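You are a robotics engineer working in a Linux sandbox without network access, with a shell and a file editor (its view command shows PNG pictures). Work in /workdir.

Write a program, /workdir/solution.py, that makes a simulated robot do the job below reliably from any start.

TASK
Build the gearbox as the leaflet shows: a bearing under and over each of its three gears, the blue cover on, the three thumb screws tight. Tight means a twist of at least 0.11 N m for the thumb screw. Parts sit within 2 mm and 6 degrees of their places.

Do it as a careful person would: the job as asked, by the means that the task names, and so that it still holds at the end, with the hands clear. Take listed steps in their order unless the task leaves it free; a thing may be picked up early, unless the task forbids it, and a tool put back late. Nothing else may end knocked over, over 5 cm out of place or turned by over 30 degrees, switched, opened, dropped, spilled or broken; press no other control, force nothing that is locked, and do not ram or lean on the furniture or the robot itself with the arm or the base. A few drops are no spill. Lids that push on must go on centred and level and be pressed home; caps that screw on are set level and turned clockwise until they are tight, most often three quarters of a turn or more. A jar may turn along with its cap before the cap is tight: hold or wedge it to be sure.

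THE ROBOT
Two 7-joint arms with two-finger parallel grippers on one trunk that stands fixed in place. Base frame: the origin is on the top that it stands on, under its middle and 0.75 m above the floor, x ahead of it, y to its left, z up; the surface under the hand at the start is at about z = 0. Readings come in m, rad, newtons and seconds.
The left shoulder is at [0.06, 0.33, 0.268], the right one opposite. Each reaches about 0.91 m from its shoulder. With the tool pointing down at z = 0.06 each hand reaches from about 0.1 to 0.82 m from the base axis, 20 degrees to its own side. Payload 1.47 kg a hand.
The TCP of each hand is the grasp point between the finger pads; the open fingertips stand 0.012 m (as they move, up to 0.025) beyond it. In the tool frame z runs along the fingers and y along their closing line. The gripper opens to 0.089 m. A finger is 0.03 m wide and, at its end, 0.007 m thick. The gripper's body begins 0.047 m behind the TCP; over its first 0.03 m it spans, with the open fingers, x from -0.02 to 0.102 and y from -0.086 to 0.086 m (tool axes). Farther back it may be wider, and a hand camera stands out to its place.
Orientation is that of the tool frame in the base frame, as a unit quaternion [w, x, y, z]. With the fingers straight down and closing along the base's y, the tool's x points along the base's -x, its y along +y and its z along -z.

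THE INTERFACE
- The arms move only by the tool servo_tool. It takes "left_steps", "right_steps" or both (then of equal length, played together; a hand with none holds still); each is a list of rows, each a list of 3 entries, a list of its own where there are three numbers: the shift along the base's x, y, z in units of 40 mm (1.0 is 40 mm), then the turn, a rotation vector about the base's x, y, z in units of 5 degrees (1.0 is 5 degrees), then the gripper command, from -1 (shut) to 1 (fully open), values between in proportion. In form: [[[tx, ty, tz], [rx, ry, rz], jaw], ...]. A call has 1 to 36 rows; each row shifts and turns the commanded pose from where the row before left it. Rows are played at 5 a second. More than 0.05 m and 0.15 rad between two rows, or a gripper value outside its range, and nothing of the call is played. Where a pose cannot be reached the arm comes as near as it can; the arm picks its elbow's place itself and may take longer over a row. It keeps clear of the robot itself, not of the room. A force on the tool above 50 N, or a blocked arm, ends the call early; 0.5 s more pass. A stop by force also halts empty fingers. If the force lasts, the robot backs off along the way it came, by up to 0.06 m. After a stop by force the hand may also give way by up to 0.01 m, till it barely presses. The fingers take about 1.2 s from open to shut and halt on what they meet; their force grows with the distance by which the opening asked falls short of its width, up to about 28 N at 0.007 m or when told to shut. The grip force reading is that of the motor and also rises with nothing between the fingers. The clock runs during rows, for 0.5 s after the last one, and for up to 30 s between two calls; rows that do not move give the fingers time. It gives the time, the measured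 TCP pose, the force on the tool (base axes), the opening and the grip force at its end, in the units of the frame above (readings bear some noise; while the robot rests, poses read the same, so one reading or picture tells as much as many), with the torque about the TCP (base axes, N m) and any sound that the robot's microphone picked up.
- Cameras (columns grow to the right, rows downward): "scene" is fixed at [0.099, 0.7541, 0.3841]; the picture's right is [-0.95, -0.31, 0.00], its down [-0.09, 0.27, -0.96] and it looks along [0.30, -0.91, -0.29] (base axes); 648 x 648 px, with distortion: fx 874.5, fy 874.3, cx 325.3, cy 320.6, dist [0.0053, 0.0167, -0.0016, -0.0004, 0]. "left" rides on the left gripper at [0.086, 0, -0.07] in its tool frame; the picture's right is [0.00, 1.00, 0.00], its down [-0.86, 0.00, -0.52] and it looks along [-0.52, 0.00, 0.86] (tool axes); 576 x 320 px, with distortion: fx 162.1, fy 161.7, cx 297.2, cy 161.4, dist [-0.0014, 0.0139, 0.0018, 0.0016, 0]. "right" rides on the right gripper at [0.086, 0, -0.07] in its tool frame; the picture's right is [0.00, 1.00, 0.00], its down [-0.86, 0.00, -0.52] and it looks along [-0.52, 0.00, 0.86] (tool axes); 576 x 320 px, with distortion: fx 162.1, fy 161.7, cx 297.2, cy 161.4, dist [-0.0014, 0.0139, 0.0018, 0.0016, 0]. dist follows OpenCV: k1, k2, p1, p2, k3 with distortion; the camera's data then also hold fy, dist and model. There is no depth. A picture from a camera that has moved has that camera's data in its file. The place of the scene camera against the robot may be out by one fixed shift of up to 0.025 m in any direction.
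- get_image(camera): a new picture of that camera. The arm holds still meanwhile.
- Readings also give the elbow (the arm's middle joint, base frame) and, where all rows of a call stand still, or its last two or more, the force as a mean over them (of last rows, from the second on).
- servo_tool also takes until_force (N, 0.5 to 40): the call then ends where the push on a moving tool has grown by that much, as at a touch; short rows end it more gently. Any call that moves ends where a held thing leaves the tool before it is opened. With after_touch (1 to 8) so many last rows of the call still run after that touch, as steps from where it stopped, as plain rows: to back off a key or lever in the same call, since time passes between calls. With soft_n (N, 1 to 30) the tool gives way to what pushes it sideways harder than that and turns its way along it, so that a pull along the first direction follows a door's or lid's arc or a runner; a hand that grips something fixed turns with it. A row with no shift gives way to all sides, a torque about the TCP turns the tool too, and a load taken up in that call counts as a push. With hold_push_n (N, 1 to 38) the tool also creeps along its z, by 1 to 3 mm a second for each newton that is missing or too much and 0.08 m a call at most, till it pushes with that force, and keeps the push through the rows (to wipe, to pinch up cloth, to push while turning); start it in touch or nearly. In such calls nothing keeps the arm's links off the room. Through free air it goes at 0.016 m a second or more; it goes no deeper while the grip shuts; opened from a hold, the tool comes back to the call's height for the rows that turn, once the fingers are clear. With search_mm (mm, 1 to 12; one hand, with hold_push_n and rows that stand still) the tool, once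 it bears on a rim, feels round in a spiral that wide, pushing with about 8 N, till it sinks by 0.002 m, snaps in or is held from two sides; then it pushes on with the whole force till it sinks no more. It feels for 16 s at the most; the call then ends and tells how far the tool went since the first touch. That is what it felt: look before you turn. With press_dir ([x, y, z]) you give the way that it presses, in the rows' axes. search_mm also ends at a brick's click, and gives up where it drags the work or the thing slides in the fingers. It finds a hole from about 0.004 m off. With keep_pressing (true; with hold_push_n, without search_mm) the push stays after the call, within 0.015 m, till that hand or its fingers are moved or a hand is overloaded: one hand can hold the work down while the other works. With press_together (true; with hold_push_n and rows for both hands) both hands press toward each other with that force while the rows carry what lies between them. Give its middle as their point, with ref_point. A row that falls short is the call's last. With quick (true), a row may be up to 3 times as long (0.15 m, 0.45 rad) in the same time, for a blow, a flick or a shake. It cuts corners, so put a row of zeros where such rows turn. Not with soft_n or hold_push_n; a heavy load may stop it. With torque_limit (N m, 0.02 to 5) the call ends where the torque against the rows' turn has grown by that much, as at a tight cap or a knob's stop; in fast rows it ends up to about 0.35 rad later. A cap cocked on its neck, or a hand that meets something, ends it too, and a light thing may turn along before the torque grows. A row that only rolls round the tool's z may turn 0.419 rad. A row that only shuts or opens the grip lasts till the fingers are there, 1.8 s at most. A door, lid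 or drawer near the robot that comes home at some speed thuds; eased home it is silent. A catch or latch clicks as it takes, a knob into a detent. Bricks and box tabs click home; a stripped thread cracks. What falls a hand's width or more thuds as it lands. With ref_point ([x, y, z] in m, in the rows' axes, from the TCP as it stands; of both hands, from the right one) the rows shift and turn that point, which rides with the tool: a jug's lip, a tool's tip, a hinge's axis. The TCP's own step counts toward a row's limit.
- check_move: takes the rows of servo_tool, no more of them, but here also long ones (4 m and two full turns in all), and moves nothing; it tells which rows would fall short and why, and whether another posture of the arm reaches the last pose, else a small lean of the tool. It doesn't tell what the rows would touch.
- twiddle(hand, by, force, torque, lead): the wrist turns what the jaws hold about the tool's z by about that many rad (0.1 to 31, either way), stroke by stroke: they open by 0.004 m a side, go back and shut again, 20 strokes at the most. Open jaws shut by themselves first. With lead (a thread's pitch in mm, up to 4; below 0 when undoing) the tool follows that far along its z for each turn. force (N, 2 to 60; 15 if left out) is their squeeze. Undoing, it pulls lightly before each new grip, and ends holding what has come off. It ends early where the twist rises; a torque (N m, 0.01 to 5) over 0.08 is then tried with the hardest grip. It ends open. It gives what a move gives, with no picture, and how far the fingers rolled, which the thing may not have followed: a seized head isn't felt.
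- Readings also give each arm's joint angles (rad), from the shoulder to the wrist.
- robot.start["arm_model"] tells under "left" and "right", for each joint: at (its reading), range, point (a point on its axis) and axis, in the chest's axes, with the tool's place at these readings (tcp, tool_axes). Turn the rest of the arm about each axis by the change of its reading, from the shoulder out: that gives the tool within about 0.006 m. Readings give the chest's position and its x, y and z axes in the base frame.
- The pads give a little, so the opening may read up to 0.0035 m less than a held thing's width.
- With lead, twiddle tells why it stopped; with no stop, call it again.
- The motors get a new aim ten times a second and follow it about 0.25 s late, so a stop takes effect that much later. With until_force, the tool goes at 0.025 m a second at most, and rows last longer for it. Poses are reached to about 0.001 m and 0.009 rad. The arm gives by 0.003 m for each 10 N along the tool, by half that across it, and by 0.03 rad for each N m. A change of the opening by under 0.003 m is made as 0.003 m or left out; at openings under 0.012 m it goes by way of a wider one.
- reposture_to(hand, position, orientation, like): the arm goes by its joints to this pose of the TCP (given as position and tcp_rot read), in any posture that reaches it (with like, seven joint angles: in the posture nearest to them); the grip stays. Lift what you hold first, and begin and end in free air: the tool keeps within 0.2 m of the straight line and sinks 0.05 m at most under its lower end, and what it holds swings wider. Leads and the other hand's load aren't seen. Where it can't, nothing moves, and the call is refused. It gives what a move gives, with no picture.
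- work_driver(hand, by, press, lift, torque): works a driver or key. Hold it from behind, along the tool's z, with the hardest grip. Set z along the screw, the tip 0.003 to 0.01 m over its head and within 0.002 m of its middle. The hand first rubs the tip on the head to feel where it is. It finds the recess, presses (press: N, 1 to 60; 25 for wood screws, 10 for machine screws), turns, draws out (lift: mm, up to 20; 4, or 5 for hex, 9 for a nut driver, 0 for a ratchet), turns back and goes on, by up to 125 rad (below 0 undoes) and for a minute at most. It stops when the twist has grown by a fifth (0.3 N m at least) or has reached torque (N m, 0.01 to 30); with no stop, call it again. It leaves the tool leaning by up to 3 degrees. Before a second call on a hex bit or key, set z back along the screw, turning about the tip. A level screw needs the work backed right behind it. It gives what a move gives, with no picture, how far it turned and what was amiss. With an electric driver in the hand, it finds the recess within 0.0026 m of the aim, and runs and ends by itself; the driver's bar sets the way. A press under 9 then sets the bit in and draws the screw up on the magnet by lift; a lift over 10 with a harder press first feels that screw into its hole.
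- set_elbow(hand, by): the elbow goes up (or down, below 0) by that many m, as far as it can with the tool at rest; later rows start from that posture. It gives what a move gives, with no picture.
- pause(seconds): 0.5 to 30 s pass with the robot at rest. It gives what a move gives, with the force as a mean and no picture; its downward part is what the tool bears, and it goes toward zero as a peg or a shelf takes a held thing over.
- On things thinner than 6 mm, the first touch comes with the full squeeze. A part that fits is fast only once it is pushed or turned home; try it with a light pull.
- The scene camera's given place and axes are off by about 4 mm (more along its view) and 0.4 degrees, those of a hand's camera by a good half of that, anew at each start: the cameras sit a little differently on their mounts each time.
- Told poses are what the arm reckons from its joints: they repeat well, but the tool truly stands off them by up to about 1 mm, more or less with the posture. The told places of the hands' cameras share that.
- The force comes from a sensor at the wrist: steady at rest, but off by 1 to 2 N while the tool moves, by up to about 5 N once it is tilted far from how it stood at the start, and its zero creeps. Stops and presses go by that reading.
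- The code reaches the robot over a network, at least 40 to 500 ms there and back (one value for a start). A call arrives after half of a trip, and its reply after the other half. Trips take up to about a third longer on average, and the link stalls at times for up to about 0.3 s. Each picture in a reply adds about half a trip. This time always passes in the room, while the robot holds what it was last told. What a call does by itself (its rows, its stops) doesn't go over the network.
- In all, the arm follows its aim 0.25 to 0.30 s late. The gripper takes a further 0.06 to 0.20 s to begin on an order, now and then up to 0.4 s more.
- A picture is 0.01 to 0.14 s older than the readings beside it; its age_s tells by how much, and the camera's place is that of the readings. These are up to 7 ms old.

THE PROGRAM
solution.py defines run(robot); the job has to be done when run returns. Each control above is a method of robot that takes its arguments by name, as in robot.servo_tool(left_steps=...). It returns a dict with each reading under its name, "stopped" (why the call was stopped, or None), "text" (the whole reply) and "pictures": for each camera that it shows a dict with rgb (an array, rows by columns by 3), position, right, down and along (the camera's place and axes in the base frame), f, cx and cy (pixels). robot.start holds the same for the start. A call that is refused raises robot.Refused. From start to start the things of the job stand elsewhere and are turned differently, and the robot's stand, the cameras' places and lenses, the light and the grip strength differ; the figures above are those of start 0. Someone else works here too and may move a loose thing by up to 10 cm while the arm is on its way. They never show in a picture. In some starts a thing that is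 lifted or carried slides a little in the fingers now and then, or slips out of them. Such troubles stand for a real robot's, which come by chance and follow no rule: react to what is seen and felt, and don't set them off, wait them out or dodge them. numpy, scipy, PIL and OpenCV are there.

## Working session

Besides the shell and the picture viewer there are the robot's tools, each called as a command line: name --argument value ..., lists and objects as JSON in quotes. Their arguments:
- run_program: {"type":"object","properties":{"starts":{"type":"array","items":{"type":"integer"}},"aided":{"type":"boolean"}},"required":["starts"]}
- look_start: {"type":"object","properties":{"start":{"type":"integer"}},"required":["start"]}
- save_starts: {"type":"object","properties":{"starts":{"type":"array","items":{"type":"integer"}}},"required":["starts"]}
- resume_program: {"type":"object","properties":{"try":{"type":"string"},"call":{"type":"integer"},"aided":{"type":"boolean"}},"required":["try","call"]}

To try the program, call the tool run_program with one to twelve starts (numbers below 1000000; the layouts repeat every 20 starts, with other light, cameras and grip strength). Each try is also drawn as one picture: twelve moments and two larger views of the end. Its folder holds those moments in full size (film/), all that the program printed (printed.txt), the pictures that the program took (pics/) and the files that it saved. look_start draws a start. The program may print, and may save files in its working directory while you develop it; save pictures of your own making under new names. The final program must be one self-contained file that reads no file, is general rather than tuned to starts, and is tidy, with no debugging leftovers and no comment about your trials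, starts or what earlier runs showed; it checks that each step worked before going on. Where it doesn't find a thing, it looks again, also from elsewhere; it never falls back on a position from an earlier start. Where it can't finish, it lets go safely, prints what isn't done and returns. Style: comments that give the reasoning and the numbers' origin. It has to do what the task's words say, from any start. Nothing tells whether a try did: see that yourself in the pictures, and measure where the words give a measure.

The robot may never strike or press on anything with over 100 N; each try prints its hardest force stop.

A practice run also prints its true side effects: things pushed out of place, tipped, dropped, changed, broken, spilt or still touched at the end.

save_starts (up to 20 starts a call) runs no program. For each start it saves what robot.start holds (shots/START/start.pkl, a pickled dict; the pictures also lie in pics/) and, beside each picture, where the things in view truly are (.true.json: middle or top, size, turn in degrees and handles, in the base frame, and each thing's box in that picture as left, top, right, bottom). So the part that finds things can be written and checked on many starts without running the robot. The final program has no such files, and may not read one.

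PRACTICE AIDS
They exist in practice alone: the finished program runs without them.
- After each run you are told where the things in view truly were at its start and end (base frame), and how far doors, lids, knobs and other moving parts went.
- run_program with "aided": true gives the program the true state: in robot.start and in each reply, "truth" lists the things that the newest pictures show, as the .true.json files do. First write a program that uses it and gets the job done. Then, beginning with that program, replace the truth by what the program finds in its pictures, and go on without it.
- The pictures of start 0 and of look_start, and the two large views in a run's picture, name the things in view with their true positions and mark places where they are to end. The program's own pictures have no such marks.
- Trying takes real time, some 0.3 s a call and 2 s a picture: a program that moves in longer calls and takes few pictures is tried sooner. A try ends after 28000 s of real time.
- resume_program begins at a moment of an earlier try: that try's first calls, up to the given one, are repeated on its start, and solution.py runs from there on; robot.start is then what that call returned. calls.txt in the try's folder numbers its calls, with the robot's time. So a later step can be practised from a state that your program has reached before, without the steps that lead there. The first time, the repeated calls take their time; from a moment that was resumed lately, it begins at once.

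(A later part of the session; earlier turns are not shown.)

```bash
cd /workdir && cat src/30_vision* src/60_finding*
```

```text
# --------------------------------------------------------------------------------- vision

def greenish(rgb):
    """Where a picture shows the mat.  Ratios of the colours do not change with the light."""
    r, g, b = np.log(cv2.GaussianBlur(rgb.astype(np.float32), (0, 0), 0.8) + 4).transpose(2, 0, 1)
    return (g - r > 0.12) & (g - b > 0.04) & (g - b < 1.1 * (g - r))


def as_complex(pairs):
    return np.ascontiguousarray(pairs, np.float32).view(np.complex64)[..., 0]


def as_pairs(numbers):
    return numbers[..., None].view(np.float32)


def eighth(doubled):
    """Which of eight directions an edge has, from its doubled angle."""
    return np.round(np.angle(doubled) * 4 / np.pi).astype(int) % 8


def sample(image, uv):
    """The image's values at any array of pixel places; 0 outside it."""
    count = uv.size // 2
    rows = np.zeros((count // 1024 + 1, 1024, 2), np.float32)  # remap takes 32767 a side at most
    rows.reshape(-1, 2)[:count] = uv.reshape(-1, 2)
    values = cv2.remap(image, rows, None, cv2.INTER_LINEAR)
    return values.reshape(-1, *image.shape[2:])[:count].reshape(uv.shape[:-1] + image.shape[2:])


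def told_camera(picture):
    """The camera's pose in the base frame, as the robot tells it."""
    axes = np.array([picture["right"], picture["down"], picture["along"]]).T
    return Pose(np.multiply(picture["position"], 1000), Rotation.from_matrix(axes).as_matrix())


class View:
    """A picture, the pose of its camera, and the maps that are worked out from it."""

    def __init__(self, picture, pose):
        self.rgb, self.pose = picture["rgb"], pose
        self.focal = np.array([picture["f"], picture.get("fy", picture["f"])])
        self.centre = np.array([picture["cx"], picture["cy"]])
        self.lens = np.array(picture.get("dist", np.zeros(5)), float)
        self.free = np.zeros(self.rgb.shape[:2], np.float32)  # 1 where nothing is in the way
        self.free[3:-3, 3:-3] = 1
        self.relief = None                                    # things that may hide others
        self.known = np.zeros((8, *self.free.shape), np.uint8)  # their edges, by direction
        self.novel = np.ones_like(self.free)                  # 0 where the picture shows such an edge
        self.registered = False
        # In the logarithm an edge is as strong in shade as in light; 25 keeps grain in the
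        # darkest parts from counting as edges.
        tone = cv2.GaussianBlur(np.log(self.rgb.astype(np.float32) + 25), (0, 0), 0.6)
        # Changes of hue count for more than changes of brightness, which glints and shadows make too.
        stressed = tone + 2 * (tone - tone.mean(2, keepdims=True))
        self.slopes = [cv2.Scharr(stressed, -1, dx, 1 - dx, scale=1 / 32) for dx in (1, 0)]
        gx, gy = self.slopes
        xx, yy, xy = (cv2.GaussianBlur(np.mean(m, 2), (0, 0), 0.7) for m in (gx * gx, gy * gy, gx * gy))
        self.faint = max(0.03, 2.5 * float(np.sqrt(np.median(xx + yy))))
        # Edge directions as doubled angles: length 1 on a clear edge and 0 on an even surface.
        edges = np.dstack([xx - yy, 2 * xy]) / (xx + yy + self.faint ** 2)[..., None]
        self.edges = as_complex(cv2.GaussianBlur(edges, (0, 0), 0.8))

    def project(self, points):
        q = (np.asarray(points) - self.pose.p) @ self.pose.R
        depth = np.maximum(q[..., 2], 1e-3)
        x, y = np.clip(q[..., 0] / depth, -4, 4), np.clip(q[..., 1] / depth, -4, 4)
        k1, k2, p1, p2, k3 = self.lens
        r2 = x * x + y * y
        gain = 1 + r2 * (k1 + r2 * (k2 + r2 * k3))
        bent = np.stack([x * gain + 2 * p1 * x * y + p2 * (r2 + 2 * x * x),
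                         y * gain + 2 * p2 * x * y + p1 * (r2 + 2 * y * y)], -1)
        return np.where((r2 < 6)[..., None], bent * self.focal + self.centre, -100)

    def sees(self, points):
        return sample(self.free, self.project(points)) > 0.99

    def hide(self, points, margin=2):
        """Marks what lies behind a convex thing as not seen."""
        uv = self.project(points)
        uv = uv[uv[:, 0] != -100]
        if len(uv) > 2:
            hull = cv2.convexHull(np.round(uv).astype(np.int32))
            cv2.fillConvexPoly(self.free, hull, 0)
            cv2.polylines(self.free, [hull], True, 0, 2 * margin + 1)

    def discount(self, things):
        """Keeps the edges of known things from passing for another's.  Edges that cross them still count."""
        uv, along = (np.concatenate(m) for m in zip(*(self.showing(thing.shape, thing.pose)[1:] for thing in things)))
        strokes = np.round(8 * np.stack([uv - 1.3 * along, uv + 1.3 * along], 1)).astype(np.int32)
        self.known = np.zeros_like(self.known)
        for index, layer in enumerate(self.known):
            parallel = (as_complex(unit(along)) ** 2 * np.exp(-0.25j * np.pi * index)).real > 0.7
            cv2.polylines(layer, strokes[parallel], False, 1, 2, shift=3)
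        unknown = 1 - np.take_along_axis(self.known, eighth(-self.edges)[None], 0)[0]
        self.novel = self.novel * unknown

    def ridges(self):
        """For x and for y: how much brighter the mat is than beside it, at 0.5 mm steps along
        that axis in each 10 mm strip, and where the mat shows at all."""
        xs, ys = (np.arange(-h, h + 0.1, 0.5) for h in BOARD_HALF)
        uv = self.project(np.stack(np.broadcast_arrays(xs[:, None], ys, MAT), -1)).astype(np.float32)
        mat = cv2.erode(greenish(self.rgb) * self.free, np.ones((3, 3)))
        grey = np.log(self.rgb.astype(np.float32).mean(2) + 4)
        grey, mat = cv2.remap(grey, uv, None, cv2.INTER_CUBIC), cv2.remap(mat, uv, None, cv2.INTER_LINEAR)
        for image, clear in ((grey, mat > 0.9), (grey.T, mat.T > 0.9)):
            strips = (len(image), -1, 20)
            profile = image[:, :-1].reshape(strips)[:, :, 3:18].mean(2)
            yield (ndimage.gaussian_filter1d(profile, 1.3, 0) - ndimage.gaussian_filter1d(profile, 3, 0),
                   ndimage.minimum_filter1d(clear[:, :-1].reshape(strips).all(2), 17, 0))

    def grid_offset(self):
        """By how much the grid appears shifted, up to 25 mm: every fifth line is a bolder one."""
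        offset = np.zeros(3)
        for axis, (ridge, clear) in enumerate(self.ridges()):
            phase = (np.arange(len(ridge)) - int(2 * BOARD_HALF[axis])) % 100
            folded = np.bincount(phase, np.sum(ridge * clear, 1)) / (np.bincount(phase, clear.sum(1)) + 5)
            offset[axis] = wrap(3.6 * np.argmax(folded + np.tile(folded.reshape(5, 20).mean(0), 5))) / 7.2
        return offset

    def grid_lines(self, reach):
        """Each visible 10 mm piece of a grid line: its axis, its true place, where it appears."""
        found, n = [], round(reach * 2)
        for axis, (ridge, clear) in enumerate(self.ridges()):
            lines = np.arange(20, len(ridge) - 19, 20)
            window = ridge[lines[:, None] + np.arange(-n, n + 1)]
            best = window.argmax(1)
            i, j = np.nonzero(clear[lines] & (best > 0) & (best < 2 * n) & (window.max(1) > 0.003))
            k = best[i, j]
            place = lines[i] / 2 - BOARD_HALF[axis]
            appears = np.full((len(i), 3), MAT)
            appears[:, axis] = place + (k - n + peak_offset(*(window[i, k + d, j] for d in (-1, 0, 1)))) / 2
            appears[:, 1 - axis] = j * 10 + 5 - BOARD_HALF[1 - axis]
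            found.append((np.full(len(i), axis), place, appears))
        return [np.concatenate(column) for column in zip(*found)]

    def align(self, prior, reaches):
        """Moves the camera until the grid lines fall in place.  Gives how many pieces of line then
        lie where they should, or 0 if that is not most of them."""
        expected = self.pose
        for reach in reaches:
            axis, place, appears = self.grid_lines(reach)
            if min(np.sum(axis == 0), np.sum(axis == 1)) < 30:
                return 0
            across, ray, row = np.eye(3)[axis], appears - self.pose.p, np.arange(len(axis))
            pixel = 1 / np.linalg.norm(self.project(appears + across) - self.project(appears), axis=1)
            sigma = np.hypot(0.2 * pixel, 0.15)
            slide = across - Z * (ray[row, axis] / ray[:, 2])[:, None]
            J = np.hstack([slide, np.cross(ray, slide)]) / sigma[:, None]
            miss = (place - appears[row, axis]) / sigma
            step = robust_step(J, miss, 0.2, prior, self.pose.step_from(expected), max(2, 1.2 * reach))
            self.pose = self.pose.nudged(step)
        matched = abs(miss - J @ step) < 1.2
        return matched.sum() * (matched.mean() > 0.5)

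    def register(self, rough):
        """Corrects the camera's pose by the grid.  It is known to 1.5 mm beforehand, or, if `rough`,
        not even to within one square; a wrong height then puts the far lines out of step, so
        several heights are tried."""
        expected, trials = self.pose, [(0, self.pose)]
        for rise in (0, -3, 3, -6, 6) if rough else (0,):
            self.pose = expected.moved(Z * rise)
            if rough:
                self.pose = self.pose.moved(-self.grid_offset())
            matched = self.align(stiffness(5, 0.8), (4.5, 3.5, 2, 2)) if rough else self.align(stiffness(1.5, 0.25), (3.5, 2))
            trials.append((matched, self.pose))
        matched, self.pose = max(trials, key=lambda trial: trial[0])
        self.registered = bool(matched)
        return self.registered

    def outline(self, shape, p, R):
        """A shape's edge points, their pixels, 1 mm along the edge in pixels, and which show."""
        points, tangents, seen = shape.outline(p, R, self.pose.p)
        uv = self.project(points)
        return points, uv, (self.project(points + 0.2 * tangents) - uv) * 5, seen

    def showing(self, shape, pose):
        """The same for one pose, and only for the points that lie in the picture and are not hidden."""
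        points, uv, along, seen = self.outline(shape, pose.p[None], pose.R[None])
        seen &= np.all((uv > 0) & (uv < self.free.shape[::-1]), -1) & (abs(along).max(-1) < 20)
        if self.relief:
            seen &= ~self.relief.hides(points[0], self.pose.p)
        return points[seen], uv[seen], along[seen]

    def probe(self, shape, pose, offsets):
        """For each visible edge point: its place, its normal, whether no known edge runs there, and,
        at each offset across it (in pixels), how steeply the picture changes and how clearly that
        is an edge of the right direction (-1 to 1)."""
        points, uv, along = self.showing(shape, pose)
        free = sample(self.free, uv) > 0.99
        points, uv, along = points[free], uv[free], along[free]
        column, row = np.round(uv).astype(int).T
        novel = self.known[eighth(as_complex(along) ** 2), row, column] == 0
        normals = unit(along[:, ::-1] * (-1, 1))
        probes = uv[:, None] + normals[:, None] * np.reshape(offsets, (-1, 1))
        # Three samples a third of a gear tooth apart smooth the teeth away.
        gx, gy = (sum(sample(g, probes + k * along[:, None]) for k in (-1.05, 0, 1.05)) / 3 for g in self.slopes)
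        nx, ny = normals.T[..., None, None]
        across, lengthwise = np.mean((gx * nx + gy * ny) ** 2, 2), np.mean((gx * ny - gy * nx) ** 2, 2)
        return points, normals, novel, np.sqrt(across), (across - lengthwise) / (across + lengthwise + self.faint ** 2)


def agreement(shape, pose, views):
    """How well the pictures' edges follow the outline: 0 by chance, toward 1 on the part."""
    probes = [view.probe(shape, pose, [0]) for view in views]
    clear = np.concatenate([[]] + [clear[novel, 0] for _, _, novel, _, clear in probes])
    return float(clear.sum() / max(len(clear), 30))


def likeness(shape, pose, views):
    """The agreement, but no more than twice that of the stretches that run across the main
    direction: a few long straight edges would otherwise pass for a part seen from its side."""
    crossing = [[]]
    for view in views:
        _, normals, _, _, clear = view.probe(shape, pose, [0])
        direction = as_complex(normals) ** 2
        main = direction @ np.maximum(clear[:, 0], 0)
        crossing.append(clear[(direction * np.conj(main)).real < 0, 0])
    crossing = np.concatenate(crossing)
    return min(agreement(shape, pose, views), 2 * float(crossing.sum()) / max(len(crossing), 15))


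def fit(shape, pose, views, shift, tilt, axes=np.eye(3)):
    """The pose near the given one that lays the outline best on the pictures' edges.

    shift (mm) and tilt (degrees) say how far off the pose may be, along and about `axes`.
    Polished parts are full of glints that would trap a nearest-edge fit, so steps are drawn at
    random, and their spread is narrowed round the best ones.
    """
    pivot, random = Pose(shape.middle), np.random.default_rng(0)
    now = first = pose @ pivot
    sigma = np.r_[np.broadcast_to(shift, 3), np.radians(np.broadcast_to(tilt, 3))]
    basis = np.kron(np.eye(2), axes) * sigma
    offsets = np.arange(-7, 7.1, 0.25)
    done = np.zeros(6)
    for spread in (1.0, 0.25):
        J, merit = [np.zeros((0, 6))], [np.zeros((0, len(offsets)))]
        for view in views:
            points, normals, novel, slope, clear = view.probe(shape, now @ pivot.inverse(), offsets)
            crest = slope / (ndimage.maximum_filter1d(slope, 9, 1) + 1e-6)
            merit.append(np.maximum(clear, 0) * slope ** 0.3 * crest ** 3 * (0.4 + 0.6 * novel[:, None]))
            moves = view.project(points + 0.1 * np.eye(3)[:, None]) - view.project(points)
            pull = 10 * np.sum(moves * normals, 2).T
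            J.append(np.hstack([pull, np.cross(points - now.p, pull)]))
        J, merit = np.vstack(J) @ basis, np.vstack(merit).astype(np.float32)
        mean, scatter = np.zeros(6), spread * np.eye(6)
        for _ in range(7 if len(J) else 0):
            steps = mean + random.standard_normal((500, 6)) @ scatter.T
            places = np.dstack(np.broadcast_arrays(4 * (steps @ J.T - offsets[0]), np.arange(len(J))))
            score = sample(merit, places).sum(1) - 0.4 * np.sum((done + steps) ** 2, 1)
            best = steps[np.argsort(-score)[:25]]
            mean, scatter = best.mean(0), np.linalg.cholesky(1.3 * np.cov(best.T) + 1e-8 * np.eye(6))
        done += mean
        now = first.nudged(basis @ done)
    return now @ pivot.inverse()

# ---------------------------------------------------------------------- finding the parts

def without(views, blocks):
    """Copies of the views in which the given convex blocks are blanked out."""
    copies = [copy.copy(view) for view in views]
    for view in copies:
        view.free = view.free.copy()
        for block in blocks:
            view.hide(block, 1)
    return copies


def behind(views, things):
    """Copies of the views that leave out whatever the known things hide."""
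    copies, relief = without(views, []), Relief(things)
    for view in copies:
        view.relief = relief
    return copies


def among(views, things):
    """Copies of the views in which to look for something that may lie on or against known things."""
    copies = behind(views, things)
    for view in copies:
        view.discount(things + FIXTURES + [Thing(BOARD, Pose())])
    return copies


def nearest_views(views, point, count):
    showing = [view for view in views if view.sees(point + 10 * np.r_[np.eye(3), -np.eye(3)]).mean() > 0.4]
    return sorted(showing, key=lambda view: np.linalg.norm(view.pose.p - point))[:count]


def table_cells(height):
    """The bench top between the robot and the leaflet in 2 mm cells, `height` above it."""
    cells = np.stack(np.broadcast_arrays(np.arange(-300.0, 158, 2)[:, None], np.arange(-470.0, 420, 2), 0), -1)
    cells[..., 2] = ground(cells) + height
    return cells


def consensus(views, maps, cells):
    """For each cell the lower median of the maps' values, over the near views that show it."""
    values = []
    for view, image in zip(views, maps):
        uv = view.project(cells)
        shown = (sample(view.free, uv) > 0.99) & (np.linalg.norm(cells - view.pose.p, axis=-1) < 340)
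        values.append(np.where(shown, sample(image, uv), np.float32(np.inf)))
    values = np.sort(values, 0)
    count = np.isfinite(values).sum(0)
    return np.where(count > 1, np.take_along_axis(values, np.maximum(count - 1, 0)[None] // 2, 0)[0], 0)


def corners(view):
    """High where edges run in several directions, as on a part; low on grain and on long edges."""
    gx, gy = (g * (view.free * view.novel)[..., None] for g in view.slopes)
    xx, yy, xy = (cv2.GaussianBlur(np.mean(m, 2), (0, 0), 3.5) for m in (gx * gx, gy * gy, gx * gy))
    return np.sqrt(np.maximum((xx + yy) / 2 - np.hypot((xx - yy) / 2, xy), 0))


def spots(views, near, count):
    """Places at which something stands out in most pictures, the clearest first."""
    maps, found = [corners(view) for view in views], []
    for height in (7, 23):  # most parts lie low, but of a polished shaft only the top shows
        cells = table_cells(height)
        strength = cv2.GaussianBlur(consensus(views, maps, cells).astype(np.float32), (0, 0), 1.5)
        peaks = (strength == ndimage.maximum_filter(strength, 11)) & (strength > 0.012)
        if near is not None:
            peaks &= np.linalg.norm(cells[..., :2] - near[:2], axis=-1) < 170
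        found += zip(strength[peaks], cells[peaks])
    places = []
    for _, place in sorted(found, key=lambda f: -f[0]):
        if all(np.linalg.norm((place - other)[:2]) > 8 for other in places):
            places.append(place)
    return places[:count]


def leanings(tilts):
    """Rotations that tip the z axis by each of the tilts, toward bearings about 15 degrees apart."""
    return np.array([turn(on_circle(heading), tilt) for tilt in tilts
                     for heading in np.linspace(0, 360, max(1, round(24 * np.sin(np.radians(tilt)))), endpoint=False)])


def search(shape, spot, turns, views, relief, span, keep, step=2.0):
    """Rests the shape in each turn at each place near the spot; gives the best few."""
    if len(turns) > 64:  # in portions, to spare memory
        return best_of([thing for half in np.array_split(turns, 2)
                        for thing in search(shape, spot, half, views, relief, span, keep, step)], keep)
    ticks = np.arange(-span, span + 0.1, step)
    places = np.array([(spot[0] + x, spot[1] + y, 0) for x in ticks for y in ticks if np.hypot(x, y) <= span + 1])
    skin = (shape.skin[::len(shape.skin) // 80 + 1] - shape.middle) @ turns.transpose(0, 2, 1)
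    middles = places - Z * relief.headroom(places[:, None] + skin[:, None], 0)[..., None]
    centred = middles[:, len(places) // 2]
    total, count = 0, 30
    for view in views:
        # So near the spot, moving the shape only shifts its outline in the picture.
        _, uv, along, seen = view.outline(shape, centred - turns @ shape.middle, turns)
        shown = np.argsort(~seen, 1, kind="stable")[:, :seen.sum(1).max()]
        uv, along = (np.take_along_axis(as_complex(m), shown, 1) for m in (uv, unit(along) * seen[..., None]))
        shifts = as_complex(view.project(middles) - view.project(centred)[:, None])
        edges = sample(as_pairs(view.edges * view.free * (0.4 + 0.6 * view.novel)), as_pairs(uv[:, None] + shifts[:, :, None]))
        total = total - (as_complex(edges) @ np.conj(along * along)[..., None])[..., 0].real
        count = count + seen.sum(1, keepdims=True)
    score = total / count
    best = score.argmax(1)
    return [Thing(shape, Pose(middles[i, best[i]] - turns[i] @ shape.middle, turns[i]), score[i, best[i]])
            for i in np.argsort(-score.max(1))[:keep]]


def propped(skin, relief):
    """Whether there is anything but level ground for a part to lie on or lean against."""
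    lowest = skin[skin[:, 2].argmin()]
    return relief.headroom(skin * (1, 1, 0) + Z * max(ground(lowest) + 1.5, lowest[2] - 2.5), 3) < 0


def refine(shape, pose, views, relief):
    """Fits the pose freely.  If the part may then rest on something level, its height and tilt are
    known exactly, and the rest is fitted again with that.  A pose that nothing holds up is doubted,
    and one that runs through something solid even more."""
    pose = fit(shape, pose, views, 1.5, 4)
    free = Thing(shape, pose, likeness(shape, pose, views) * (1.0 if propped(pose(shape.skin), relief) else 0.7))
    tilt, guesses = angle_between(pose.axis, Z), [free]
    for rest in (rest for rest in shape.rests if abs(rest - tilt) < 25):
        flat = Pose(free.middle, turn(unit(np.cross(Z, pose.axis)), rest - tilt) @ pose.R) @ Pose(-shape.middle)
        skin = flat(shape.skin)
        for sunk in {round(ground(free.middle) - skin[:, 2].min(), 2), round(-relief.headroom(skin, 0), 2)}:
            if abs(sunk) < 6:
                resting = fit(shape, flat.moved(Z * sunk), views, (1.5, 1.5, 0), (0, 0, 4))
                guesses.append(Thing(shape, resting, likeness(shape, resting, views)))
    for guess in guesses:
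        guess.score *= 0.5 if relief.clash(guess) > 0.12 else 1
    return max(guesses, key=lambda thing: thing.score * (0.88 if thing is free else 1))


def best_of(things, count):
    return sorted(things, key=lambda thing: -thing.score)[:count]


NUDGES = np.array([turn(X, a) @ turn(Y, b) for a in (-6, 0, 6) for b in (-6, 0, 6)])


def rough_places(shape, spot, turns, views, relief, span):
    """A coarse search, and a fine one round each of its best results."""
    poses = [search(shape, rough.middle, rough.pose.R @ NUDGES, views, relief, 4, 1, 1.0)[0].pose
             for rough in search(shape, spot, turns, views, relief, span, 4)]
    return best_of([Thing(shape, pose, likeness(shape, pose, views)) for pose in poses], 4)


def locate(shape, spot, turns, views, relief, span):
    return best_of([refine(shape, rough.pose, views, relief)
                    for rough in rough_places(shape, spot, turns, views, relief, span)], 1)[0]


def find_cover(views, relief):
    """The cover is the one large blue thing; its long axis leaves two ways round to try."""
    cells = table_cells(COVER_TOP)
    tones = (np.log(view.rgb.astype(np.float32) + 25).transpose(2, 0, 1) for view in views)
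    blue = [np.float32(np.minimum(b - r - 0.2, b - g) > 0.12) for r, g, b in tones]
    labels, count = ndimage.label(consensus(views, blue, cells) > 0.5)
    sizes = np.bincount(labels.ravel(), minlength=2)[1:]
    if sizes.max() < 500:  # a third of its top
        return None
    patch = cells[labels == 1 + sizes.argmax()]
    spot = patch.mean(0)
    heading = bearing_of(np.linalg.svd(patch[:, :2] - spot[:2], full_matrices=False)[2][0])
    spins = turn(Z, heading + np.add.outer((-90, 90), (-8, -4, 0, 4, 8)).ravel())
    near = nearest_views(views, spot, 6)
    turns = (leanings((0, 10, 20, 30))[:, None] @ spins).reshape(-1, 3, 3)
    return locate(COVER, spot, turns, near, relief, 10)


ANY_TURN = leanings((0, 20, 40, 70, 90, 110, 140, 160, 180))
RECOGNISED = 0.42     # parts score 0.5 to 0.8, and the best chance likenesses about 0.35
CLEAR_BEARING = 0.6   # a bare post or gear scores up to 0.55 as a bearing, one with a bearing on it over 0.65


def recognise(views, wanted, known, mistaken, near):
    """Finds the wanted shapes (a list, with repeats) among what is not known already, nor known
    to be a mistake; with `near`, only round that place."""
    wanted, found = list(wanted), []

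    def take(thing):
        if thing and thing.shape in wanted and thing.score > RECOGNISED and all(
                np.linalg.norm(thing.middle - other.middle) > 9 for other in known + mistaken + found):
            wanted.remove(thing.shape)
            found.append(thing)

    for shape, posts in ((SMALL_BEARING, SMALL_POSTS), (LARGE_BEARING, LARGE_POSTS)):
        guesses = []
        for post in posts if shape in wanted else ():
            close = nearest_views(views, np.array([*post, POST_TOP]), 5)
            pose = fit(shape, Pose((*post, POST_TOP)), close, (0.5, 0.5, 0), 0)
            guesses.append(Thing(shape, pose, agreement(shape, pose, close)))
        for guess in best_of(guesses, None):
            take(guess.score > CLEAR_BEARING and guess)
    if COVER in wanted:
        take(find_cover(views, Relief(known + found)))
    # Clear cases first: once they are blanked out, the faint ones have less to compete with.
    # Most parts lie in the open, but one that fell may lie on or against something.
    for least, in_the_open in ((0.6, True), (0.5, True), (0.55, False), (RECOGNISED, True), (RECOGNISED, False)):
        shapes = [shape for shape in dict.fromkeys(wanted) if shape is not COVER]
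        if not shapes:
            break
        clear = without(among(views, known + found), blocks_of(FIXTURES + known + found) if in_the_open else [])
        relief, places = Relief(known + found), spots(clear, near, 16 if in_the_open else 28)
        if least == RECOGNISED and not in_the_open:  # what lies on a known thing may not stand out from it
            places += spots(views, near, 30)
        places = [(spot, nearest_views(clear, spot, 6)) for spot in places]
        guesses = []
        for shape in shapes:
            span = 8 + shape.radius // 3 + shape.length // 8
            rough = [rough_places(shape, spot, ANY_TURN, close, relief, span)[0]
                     for spot, close in places if len(close) > 1]
            guesses += [refine(shape, guess.pose, nearest_views(clear, guess.middle, 6), relief)
                        for guess in best_of(rough, 2 + 2 * wanted.count(shape))]
        earlier = len(found)
        for guess in best_of(guesses, None):
            # What a better guess has explained no longer counts for this one.
            close = without(nearest_views(clear, guess.middle, 6), blocks_of(found[earlier:]))
            if guess.score > least and np.mean([v.sees(guess.pose(guess.shape.skin)) for v in close] or 0) > 0.35:
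                take(guess)
    return found
```

```bash
cd /workdir && cat src/40_room* src/50_arm* src/65_grips*
```

```text
# ------------------------------------------------------------------------------- the room

class Thing:
    """A part and where it was last seen."""

    def __init__(self, shape, pose, score=1.0):
        self.shape, self.pose, self.score = shape, pose, score
        self.failed = []   # hand poses in which taking it did not work
        self.dragged = []  # bearings toward which it has been dragged

    @property
    def middle(self):
        return self.pose(self.shape.middle)

    @property
    def tilt(self):
        """How far it is from standing the right way up."""
        tilt = angle_between(self.pose.axis, Z)
        return min(tilt, 180 - tilt) if self.shape.reversible else tilt

    def rests_level(self):
        return min(abs(self.tilt - rest) for rest in self.shape.rests) < 3


def ground(points):
    """The height of the board or the table under points."""
    return MAT * np.all(abs(np.asarray(points)[..., :2]) <= BOARD_HALF, -1)


def fixtures(places, steps, bore=0):
    return [Thing(Turned("fixture", steps, bore), Pose((*place, MAT))) for place in places]


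# What is fixed to the board: the posts with their pins, the pegs round the housing and the rims
# of its pockets, three sleeves and three rings.
FIXTURES = (fixtures(SMALL_POSTS, [(7.5, 0, 8), (4.7, 8, 11)]) + fixtures(LARGE_POSTS, [(10, 0, 8), (7.2, 8, 11)])
            + fixtures([(s * x, y) for s in (-1, 1) for x, y in ((35.6, 28), (25.3, 53), (21, -56))], [(4, 0, 8)])
            + fixtures([TOP_SEAT, IDLER_SEAT], [(10.8, 3, 7)], 9.7) + fixtures([DIFF_SEAT], [(13.3, 3, 7)], 12.2)
            + fixtures(SLEEVES, [(6.5, 0, SLEEVE_TOP - MAT)], 2.3) + fixtures([(0, 135)], [(11.5, 0, 5)], 7.6)
            + fixtures([(85, 135)], [(9, 0, 5)], 5.2) + fixtures([(-15, 205)], [(9, 0, 7)], 5.2))


def blocks_of(things):
    return [thing.pose(block) for thing in things for block in thing.shape.blocks]


class Relief:
    """The height of whatever stands at each place, in 1 mm cells, to keep the hands off it."""

    CORNER, SIZE = np.array([-520, -800]), (1100, 1600)

    def __init__(self, things):
        x, y = np.arange(self.SIZE[0])[:, None] + self.CORNER[0], np.arange(self.SIZE[1]) + self.CORNER[1]
        # The leaflet leans back from a foot 20 mm behind the board; there is a bin to the left
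        # and a wall to the right.
        self.heights = np.float32(np.clip((x - 160) / 0.728, 0, 270)) * (abs(y) < 270)
        self.heights[(y > 420) & (x > -165)] = 115
        self.heights[:, y < -635] = 900
        for block in [PLANK] + blocks_of(FIXTURES + things):
            self.add(block)
        self.widened = {}
        self.turned = [thing for thing in FIXTURES + things if isinstance(thing.shape, Turned)]

    def add(self, block):
        cells = np.clip(np.round(block[:, :2] - self.CORNER), 0, np.subtract(self.SIZE, 1)).astype(np.int32)
        low, high = cells.min(0), cells.max(0) + 1
        patch = np.zeros(high - low, np.float32)
        cv2.fillConvexPoly(patch, cv2.convexHull((cells - low)[:, ::-1].copy()), float(block[:, 2].max()))
        window = self.heights[low[0]:high[0], low[1]:high[1]]
        np.maximum(window, patch, out=window)

    def headroom(self, points, margin):
        """How far the points are above everything that lies within `margin` mm to their side."""
        if margin not in self.widened:
            disc = cv2.getStructuringElement(cv2.MORPH_ELLIPSE, (2 * margin + 1,) * 2)
            self.widened[margin] = cv2.dilate(self.heights, disc)
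        cells = np.round(points[..., 1::-1] - self.CORNER[::-1])
        return (points[..., 2] - sample(self.widened[margin], cells)).min(-1)

    def clash(self, thing):
        """The share of a thing that would lie inside one of the round things here."""
        flesh = thing.pose(thing.shape.flesh)
        return max([0] + [other.shape.contains(other.pose.inverse()(flesh), -0.5).mean() for other in self.turned
                          if np.linalg.norm(other.middle - thing.middle) < 30])

    def hides(self, points, eye):
        """Which of the points have something between them and the eye."""
        rays = points[:, None] + unit(eye - points)[:, None] * np.reshape((2, 4, 7, 11, 16, 22, 29, 37), (-1, 1))
        return self.headroom(rays, 0) < -0.5


@functools.lru_cache(None)
def hand_points(opening):
    """Points all over the fingers, and all over the rest of the hand, in the tool frame."""
    return (np.concatenate([box(*b, spacing=4) for b in finger_boxes(opening)]),
            np.concatenate([box(*b, spacing=14) for b in hand_boxes(opening)]))

# -------------------------------------------------------------------------------- the arms

FULLY_OPEN = 88.7
TRAVEL_GAP = 10          # mm kept from everything on the way, beside and below
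TALLEST_PART = 56        # less the gap, this still clears a top shaft that stands on the board
ALL_BUT_THIRD = np.arange(7) != 2


def upright_hand(yaw):
    """Fingers down, with the camera looking toward the bearing `yaw`."""
    return turn(Z, yaw) @ HAND_DOWN


def lean_and_yaw(R):
    """A hand's orientation as a lean from straight down (a rotation vector) and a yaw."""
    lean = swing(-Z, R[:, 2])
    return rotation_vector(lean), bearing_of(-lean.T @ R[:, 0])


def straight(start, goal, pace=35.0):
    """Poses along a line, no farther apart than a row of servo_tool may be."""
    step = goal.step_from(start)
    count = int(max(np.linalg.norm(step[:3]) / pace, np.linalg.norm(step[3:]) / 0.13)) + 1
    return [start.nudged(step * (i + 1) / count) for i in range(count)]


def aloft(pose):
    """The pose raised until the hand may sink by 50 mm, as in a change of posture, and touch nothing."""
    return pose.moved(Z * max(0.0, 125 - pose(np.concatenate(hand_points(0)))[:, 2].min()))


BALL = np.concatenate([on_circle(np.arange(0, 360, 45)) * np.cos(a) - Z * np.sin(a) for a in (0, 0.5, 1, np.pi / 2)])


class Joints:
    """An arm's chain of joints in the base frame, to foresee where its links will be."""

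    def __init__(self, start, side):
        model, chest = start["arm_model"][side], np.multiply(start["chest position"], 1000)
        self.at, self.range = np.array(model["at"]), np.array(model["range"])
        self.points, self.axes = np.multiply(model["point"], 1000) + chest, unit(np.array(model["axis"]))
        self.tool = Pose(np.multiply(model["tcp"], 1000) + chest,
                         Rotation.from_matrix(np.transpose(model["tool_axes"])).as_matrix())

    def posture(self, angles):
        """A point on each joint's axis, the axes, and the tool's pose."""
        link, points, axes = Pose(), [], []
        turns = Rotation.from_rotvec(self.axes * (angles - self.at)[:, None]).as_matrix()
        for point, axis, R in zip(self.points, self.axes, turns):
            points.append(link(point)), axes.append(link.R @ axis)
            link = link @ Pose(point - R @ point, R)
        return np.array(points), np.array(axes), link @ self.tool

    def toward(self, angles, goal, steps=3, moving=1):
        """Like the robot, it reaches a nearby pose with the least motion of the (moving) joints."""
        for _ in range(steps):
            points, axes, tool = self.posture(angles)
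            J = np.vstack([np.cross(axes, tool.p - points).T, axes.T]) * moving
            step = J.T @ np.linalg.solve(J @ J.T + 1e-6 * np.eye(6), goal.step_from(tool))
            angles = angles + step / max(1, 2 * abs(step).max())
        return angles

    def unwound(self, angles):
        """The posture that holds the tool in the same pose with the third joint at 0."""
        seed = np.r_[angles[0] + angles[2], 0, 0, angles[3], 0, angles[5:]]
        return self.toward(seed, self.posture(angles)[2], 20, ALL_BUT_THIRD)

    def underside(self, angles):
        """Points round the forearm and the wrist, which are about 130 mm thick, and round the
        elbow, which bulges out by as much to the side."""
        points, axes, _ = self.posture(angles)
        forearm = points[5] + np.outer((0, 70, 140, 210, 280), unit(axes[4] * (axes[4] @ (points[3] - points[5]))))
        centres = np.r_[forearm, points[3] + np.outer((-55, 55), axes[3]), points[6:]]
        return (centres[:, None] + BALL * np.reshape((85, 75, 65, 65, 65, 80, 80, 60), (-1, 1, 1))).reshape(-1, 3)


class Arm:
    """One arm with its gripper and its camera.  Its poses are given in the board's frame."""

    def __init__(self, robot, side):
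        self.robot, self.side, self.sign = robot, side, 1 if side == "left" else -1
        self.frame = Pose()        # the robot's base as seen from the board
        self.error = np.zeros(6)   # by how much the arm's own reckoning is out just here
        self.height_error = 0.0    # the part of that which a touch has shown
        self.asked = FULLY_OPEN    # the opening last asked for
        self.load = None           # the Thing in the fingers, with its pose in the tool frame
        self.grip = None           # the Grip that holds it
        self.gripped = 0.0         # the opening at which the fingers closed on it
        self.read(robot.start)
        self.mount = self.told.inverse() @ told_camera(robot.start["pictures"][side])
        self.joints = Joints(robot.start, side)
        self.foot = self.joints.points[0] * (1, 1, 0)
        self.columns = self.foot * np.array([(1, 1, 1), (1, -1, 1), (0, 0, 0)])  # both feet and the trunk

    def read(self, reply):
        w, *xyz = reply[self.side + "_tcp_rot"]
        self.told = Pose(np.multiply(reply[self.side + "_position"], 1000),
                         Rotation.from_quat([*xyz, w]).as_matrix())
        self.opening = 1000 * reply[self.side + "_gripper_width"]
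        self.angles = np.array(reply[self.side + "_joint angles"])
        self.twist = reply[self.side + "_torque"][2]  # against a clockwise turn, seen from above
        self.reply = reply
        return reply["stopped"]

    @property
    def pose(self):
        return (self.frame @ self.told).nudged(self.error)

    def snap(self):
        view = View(self.robot.get_image(camera=self.side)["pictures"][self.side], self.pose @ self.mount)
        for corners in finger_boxes(self.opening) + hand_boxes(self.opening)[:5]:
            view.hide(self.pose(box(*corners)))
        for (x, y, _), radius in zip(self.columns, (68, 68, 90)):  # bolts there look like parts
            view.hide(self.frame(np.r_[ring(x, y, radius, 0), ring(x, y, radius, 60)]))
        return view

    def pose_in(self, view):
        return view.pose @ self.mount.inverse()

    def look(self, rough=False):
        """Takes a picture, and corrects the hand's pose by the grid in it.  The height is left
        alone: the arm reckons that to 0.3 mm, the camera only to 1 mm."""
        view = self.snap()
        if view.register(rough):
            self.error = self.pose_in(view).step_from(self.frame @ self.told)
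            self.error[2] = self.height_error
        return view

    def rows(self, poses, opening):
        jaw = float(np.clip(2 * opening / FULLY_OPEN - 1, -1, 1))
        steps = [b.step_from(a).reshape(2, 3) @ self.frame.R for a, b in zip([self.pose] + poses, poses)]
        return [[(shift / 40).tolist(), (np.degrees(spin) / 5).tolist(), jaw] for shift, spin in steps]

    def play(self, poses, opening=None, **options):
        """Moves through the poses, one row each; gives the reason if the robot stopped early."""
        if opening is not None:
            self.asked = opening
        rows = self.rows(poses, self.asked)
        for i in range(0, len(rows), 36):
            stopped = self.read(self.robot.servo_tool(**{self.side + "_steps": rows[i:i + 36]}, **options))
            if self.load and self.asked == 0:
                self.check_hold(stopped)
            if stopped:
                return stopped
        return None

    def check_hold(self, stopped):
        """Raises a Setback if the fingers no longer hold their load as they took it."""
        name = self.load.shape.name
        if "left the tool" in str(stopped) or self.opening < 2:
            self.load = None
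            raise Setback("the %s slipped out of the fingers" % name)
        if abs(self.opening - self.gripped) > 1.5:
            self.gripped = self.opening
            self.load.pose = self.load.pose.moved(Z * 10)  # most likely down to a thinner stretch
            raise Setback("the %s has slid in the fingers" % name)

    def foresee(self, poses, relief, angles):
        """Whether the joints allow this way, with the elbow high and the links clear of things."""
        base = self.frame.inverse()
        for pose in poses:
            before, angles = angles, self.joints.toward(angles, base @ pose)
            spare = np.minimum(angles - self.joints.range[:, 0], self.joints.range[:, 1] - angles)
            if (np.any((spare < 0.06) & (abs(angles) > abs(before))) or abs(angles - before).max() > 0.45
                    or self.joints.posture(angles)[0][3, 2] < 370
                    or relief.headroom(self.frame(self.joints.underside(angles)), TRAVEL_GAP) < TRAVEL_GAP):
                return False
        return True

    def allowed(self, poses):
        """Asks the robot, which knows its own body; it takes 36 rows, so they are thinned out."""
        rows = self.rows(poses[::-1][::len(poses) // 36 + 1][::-1], self.asked)
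        return "fall short" not in self.robot.check_move(**{self.side + "_steps": rows})["text"]

    def can_follow(self, poses, relief):
        return self.foresee(poses, relief, self.angles) and self.allowed(poses)

    def suits(self, way, relief):
        """Whether the joints would allow a way, if the arm came down to its start unwound."""
        angles, base, high = self.joints.unwound(self.angles), self.frame.inverse(), aloft(way[0])
        for pose in self.sweep(self.pose, high):
            angles = self.joints.toward(angles, base @ pose, moving=ALL_BUT_THIRD)
        return self.foresee(straight(high, way[0]) + way[1:], relief, angles)

    def unwind(self):
        """With the upper arm near upright the first and third joints drift apart as the arm swings,
        until the elbow stands out to the side or a joint meets its limit.  This takes that back."""
        if abs(self.angles[2]) > 0.3 and aloft(self.pose).p[2] < self.pose.p[2] + 10:
            *xyz, w = Rotation.from_matrix(self.told.R).as_quat().tolist()
            try:
                self.read(self.robot.reposture_to(hand=self.side, position=(self.told.p / 1000).tolist(),
                                                  orientation=[w, *xyz], like=self.joints.unwound(self.angles).tolist()))
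            except self.robot.Refused:
                self.read(self.robot.set_elbow(hand=self.side, by=0.2))

    def fly(self, goal, relief, opening):
        """Brings the empty hand high over a pose, and unwinds the arm every few rows on the way."""
        if aloft(self.pose).p[2] > self.pose.p[2] + 3:
            self.play(straight(self.pose, aloft(self.pose), 25.0))
        self.unwind()
        way = self.route(self.pose, aloft(goal), relief, FULLY_OPEN, None)
        for piece in (way[i:i + 12] for i in range(0, len(way), 12)):
            if not self.allowed(piece) or self.play(piece, opening) or np.linalg.norm(piece[-1].p - self.pose.p) > 12:
                return False
            self.unwind()
        return True

    def go_aloft(self, goal, relief, opening=None):
        """The same, but close to the robot the hand has no room to turn: it may do that over the board."""
        detour = Pose(R=self.pose.R), Pose(R=goal.R), goal
        return self.fly(goal, relief, opening) or all(self.fly(pose, relief, opening) for pose in detour)

    def stage(self, way, relief, opening):
        """Goes high over the start of a way; gives whether the arm can follow it from there."""
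        return (self.go_aloft(way[0], relief, opening)
                and self.can_follow(straight(self.pose, way[0]) + way[1:], relief))

    def reach(self, goal, relief, opening):
        """Brings the empty hand to a pose if the arm can follow; gives whether it got there."""
        near = abs(self.angles[2]) < 0.6 and abs(wrap(self.azimuth(goal.p) - self.azimuth(self.pose.p))) < 30
        way = self.route(self.pose, goal, relief, max(opening, self.opening), None)
        possible = (near and self.can_follow(way, relief)
                    or self.suits([goal], relief) and self.stage([goal], relief, opening))
        return possible and self.travel(goal, relief, opening)

    def set_opening(self, opening):
        self.play([self.pose] * 3, opening)

    def shift(self, by, pace=12.0):
        return self.play(straight(self.pose, self.pose.moved(by), pace))

    def settle(self, goal, within=0.3):
        """Friction in the joints leaves each move about 0.5 mm out; small steps take that up."""
        for _ in range(4):
            miss = goal.step_from(self.pose)
            if np.linalg.norm(miss[:2]) < within and abs(miss[2]) < 2 * within \
                    and np.degrees(np.linalg.norm(miss[3:])) < 1.2 * within:
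                break
            self.play(straight(self.pose, goal, 8.0) + [goal])

    def polar(self, pose):
        """Reach, azimuth, height, lean and wrist turn; the wrist cannot pass through 0 or 360."""
        out = pose.p - self.frame(self.foot)
        azimuth = bearing_of(out)
        lean, yaw = lean_and_yaw(pose.R)
        here = np.allclose(pose.p, self.pose.p)
        middle = 180 + here * self.sign * np.degrees(self.angles[6])
        return np.r_[np.linalg.norm(out[:2]), azimuth, pose.p[2], lean, middle + wrap(yaw - azimuth - middle)]

    def sweep(self, start, goal):
        """Poses from start to goal as the arm swings round its foot, never in toward it."""
        a, b = self.polar(start), self.polar(goal)
        span = abs(b - a)
        travel = np.linalg.norm([span[0], np.radians(span[1]) * max(a[0], b[0]), span[2]])
        spin = np.hypot(abs((b - a)[[1, 6]].sum()), np.degrees(np.linalg.norm(span[3:6])))
        count = int(max(travel / 35, spin / 7.3)) + 1
        return [Pose(self.frame(self.foot) * (1, 1, 0) + on_circle(c[1]) * c[0] + Z * c[2],
                     Rotation.from_rotvec(c[3:6]).as_matrix() @ upright_hand(c[1] + c[6]))
                for c in np.linspace(a, b, count + 1)]

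    def route(self, start, goal, relief, opening, load):
        """Up, across and down, as low as the things on the way allow: a part that slips out
        of the fingers then does not fall far."""
        across = self.sweep(start, goal)
        points = np.concatenate([*hand_points(round(opening)), *([load.pose(load.shape.skin)] if load else [])])
        fine = [p for a, b in zip(across, across[1:]) for p in straight(a, b, 15.0)]
        room = min(relief.headroom(p(points), TRAVEL_GAP) for p in [start] + fine)
        if np.linalg.norm((goal.p - start.p)[:2]) > 60:  # something may have been put in the way
            room = min(room, min(p(points)[:, 2].min() for p in (start, goal)) - TALLEST_PART)
        lift = Z * np.clip(TRAVEL_GAP - room, 0, 200)
        across = [p.moved(lift) for p in across]
        if lift[2] < 1:
            return straight(start, across[1], 45.0) + across[2:] + [goal]
        # The arm trails its rows by 0.3 s; a repeated pose lets it catch up at the corners.
        return (straight(start, across[0], 20.0) + across + [across[-1]]
                + straight(across[-1], goal, 15.0) + [goal])

    def travel(self, goal, relief, opening=None):
        """Goes to a pose in free air; gives whether it got there."""
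        widest = self.opening if opening is None else max(self.opening, opening)
        stopped = self.play(self.route(self.pose, goal, relief, widest, self.load), opening)
        miss = goal.step_from(self.pose)
        return not stopped and np.linalg.norm(miss[:3]) < 5 and np.linalg.norm(miss[3:]) < 0.05

    def feel_down(self, depth, force=3.0, pace=1.0):
        """Sinks by `pace` mm a row, slowly enough to stop gently; gives whether it touched."""
        return bool(self.play(straight(self.pose, self.pose.moved(-Z * depth), pace), until_force=force))

    def press_down(self, force, along=np.zeros(3), **options):
        way = [self.pose] + straight(self.pose, self.pose.moved(along), 3.0)
        self.play(way, press_dir=(-Z @ self.frame.R).tolist(), hold_push_n=force, **options)

    def azimuth(self, point):
        return bearing_of(point - self.frame(self.foot))

    def station(self, x, y, z, yaw):
        """A pose with the fingers down, given in the base frame for the left arm, mirrored for the right."""
        return self.frame @ Pose((x, y * self.sign, z), upright_hand(yaw * self.sign))

    def parking(self):
        """A pose beside the board: on the left high above the bin, on the right short of the wall."""
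        return self.station(330, 470 if self.sign > 0 else min(470, 440 + self.frame.p[1]), 330, -90)

# ---------------------------------------------------------------------------------- grips

class Grip:
    """A way to hold a part: across `width`, with the point `at` of the part lying `aside` from the
    pads' middle and `depth` above their ends, and the hand pitched and spun against the part.
    An endwise grip closes along the part's axis."""

    def __init__(self, width, at, depth, aside=0.0, pitch=0.0, spin=0.0, endwise=False):
        self.width, self.at, self.endwise, self.cost = width, np.array(at, float), endwise, 3.0 * endwise
        R = turn(Y, pitch) @ HAND_DOWN @ turn(Z, -spin) @ turn(X, 90 * endwise)
        self.held = Pose((aside, 0, fingertip(width) - depth), R) @ Pose(-self.at)

    def tool(self, pose, spin=0.0):
        """The hand's pose on a part at `pose`; at spin 0 it closes along the part's y."""
        return pose @ Pose(R=turn(Z, spin)) @ self.held.inverse()

    def opening(self, gap):
        return max(self.width + 2 * gap, 14.0)  # below 12 mm the gripper opens wide first


# The stretches by which each part can be taken: width between the pads, from, to.  The pads
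# close on a gear's pitch circle.
BANDS = {SMALL_BEARING: [(19, 0, 7)], LARGE_BEARING: [(24, 0, 7)], IDLER_GEAR: [(27, 0, 10)],
         IDLER_SHAFT: [(9.6, 14, 24), (9.6, 7, 17)], DIFF_GEAR: [(14.6, 17, 33), (49, 7, 17)],
         TOP_SHAFT: [(9.6, 17, 29), (6.4, 29, 44), (19, 7, 17)], SCREW: [(16, 26, 36), (4, 4, 16)]}


@functools.lru_cache(None)
def any_grips(shape):
    """Grips at all pitches, out to the pads' corners, that get a firm hold of a stretch.  They
    come in families of one stretch and pitch, the firmest of each first."""
    if shape is COVER:
        return [[Grip(14, (0, 1.2, 32), 11.5, spin=spin)] for spin in (90, -90)]
    families = []
    for (width, low, high), pitch in itertools.product(BANDS[shape], range(-165, 181, 15)):
        family = []
        for aside, depth in itertools.product((-12, -10, -7, 0, 7, 10, 12), (1, 2.5, 4, 5.5, 8)):
            grip = Grip(width, Z * (low + high) / 2, depth, aside, pitch)
            line = grip.held(Z * np.arange(low, high, 0.25)[:, None])
            bearing = 0.25 * np.sum((abs(line[:, 0]) < 14.2) & (line[:, 2] < fingertip(width) - 0.8))
            fingers = grip.held.inverse()(hand_points(round(width + 4))[0])
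            if bearing > (3.4 if pitch % 180 == 0 else 4.5) and not shape.contains(fingers, 0.8).any():
                grip.cost = 3.5 - 0.3 * min(bearing, 10) - 0.05 * depth
                family.append(grip)
        families.append(sorted(family, key=lambda grip: grip.cost))
    # Where there is no room beside a part that lies or stands on edge, there may be at its ends.
    for spin in (0, 180):
        families.append([Grip(shape.length, shape.middle, depth, aside, spin=spin, endwise=True)
                         for depth in (5, 2.5, 0)[:2 + shape.reversible] for aside in (0, -10, 10)])
    return families


def level_spin(pose):
    """The spin at which the fingers close along a level line."""
    return bearing_of(pose.R[2, :2]) if angle_between(pose.axis, Z) % 180 > 1 else -bearing_of(pose.R[:, 0])


def approach(tool):
    """Downward, as far as that keeps the pads in their planes."""
    return unit(-Z + tool.R[:, 1] * tool.R[2, 1])


def hand_room(tool, opening, relief):
    """How well a hand fits among the things about it: 0 (not), 1 (just) or 2 (with ease)."""
    fingers, rest = (tool(points) for points in hand_points(round(opening)))
    if abs(tool.R[2, 1]) > 0.1:  # it does not come straight down
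        fingers, rest = (p - approach(tool) * np.reshape((0, 10, 20), (-1, 1, 1)) for p in (fingers, rest))
    if relief.headroom(fingers, 1).min() < 0.9 or relief.headroom(rest, 5).min() < 4:
        return 0
    return 1 + (relief.headroom(fingers, 4).min() > 0.9 and relief.headroom(rest, 12).min() > 10)


OUT_OF_REACH = 50
HAND_HULL = np.concatenate([box(*b, spacing=45) for b in finger_boxes(40) + hand_boxes(40)[4:7]])


def strain(arm, tool):
    """How far a pose is from those that suit the arm: 0 if it is easy, about 8 at its limits."""
    tool = arm.frame.inverse() @ tool
    wrist = tool(-Z * 247) * (1, 1, 0)  # the wrist's bend lies 247 mm behind the TCP
    reach, from_other, _ = np.linalg.norm(wrist - arm.columns, axis=1)
    twist = abs(wrap(lean_and_yaw(tool.R)[1] - bearing_of(wrist - arm.foot) - 180))
    # Depending on how they are turned, the robot holds the wrist up to 175 mm off the other arm's
    # foot, and the hand up to 80 mm off either foot and 95 mm off the trunk.
    hand = np.linalg.norm(tool(HAND_HULL)[:, None] * (1, 1, 0) - arm.columns, axis=2) - (80, 80, 95)
    room = np.array([from_other - 175, hand.min()])
    return ((max(0, 280 - reach) / 30) ** 2 + (max(0, reach - 560) / 52) ** 2 + (max(0, twist - 110) / 22) ** 2
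            + np.sum((np.maximum(20 - room, 0) / 9) ** 2) + OUT_OF_REACH * (room.min() < -28 or not 170 < reach < 710))
```

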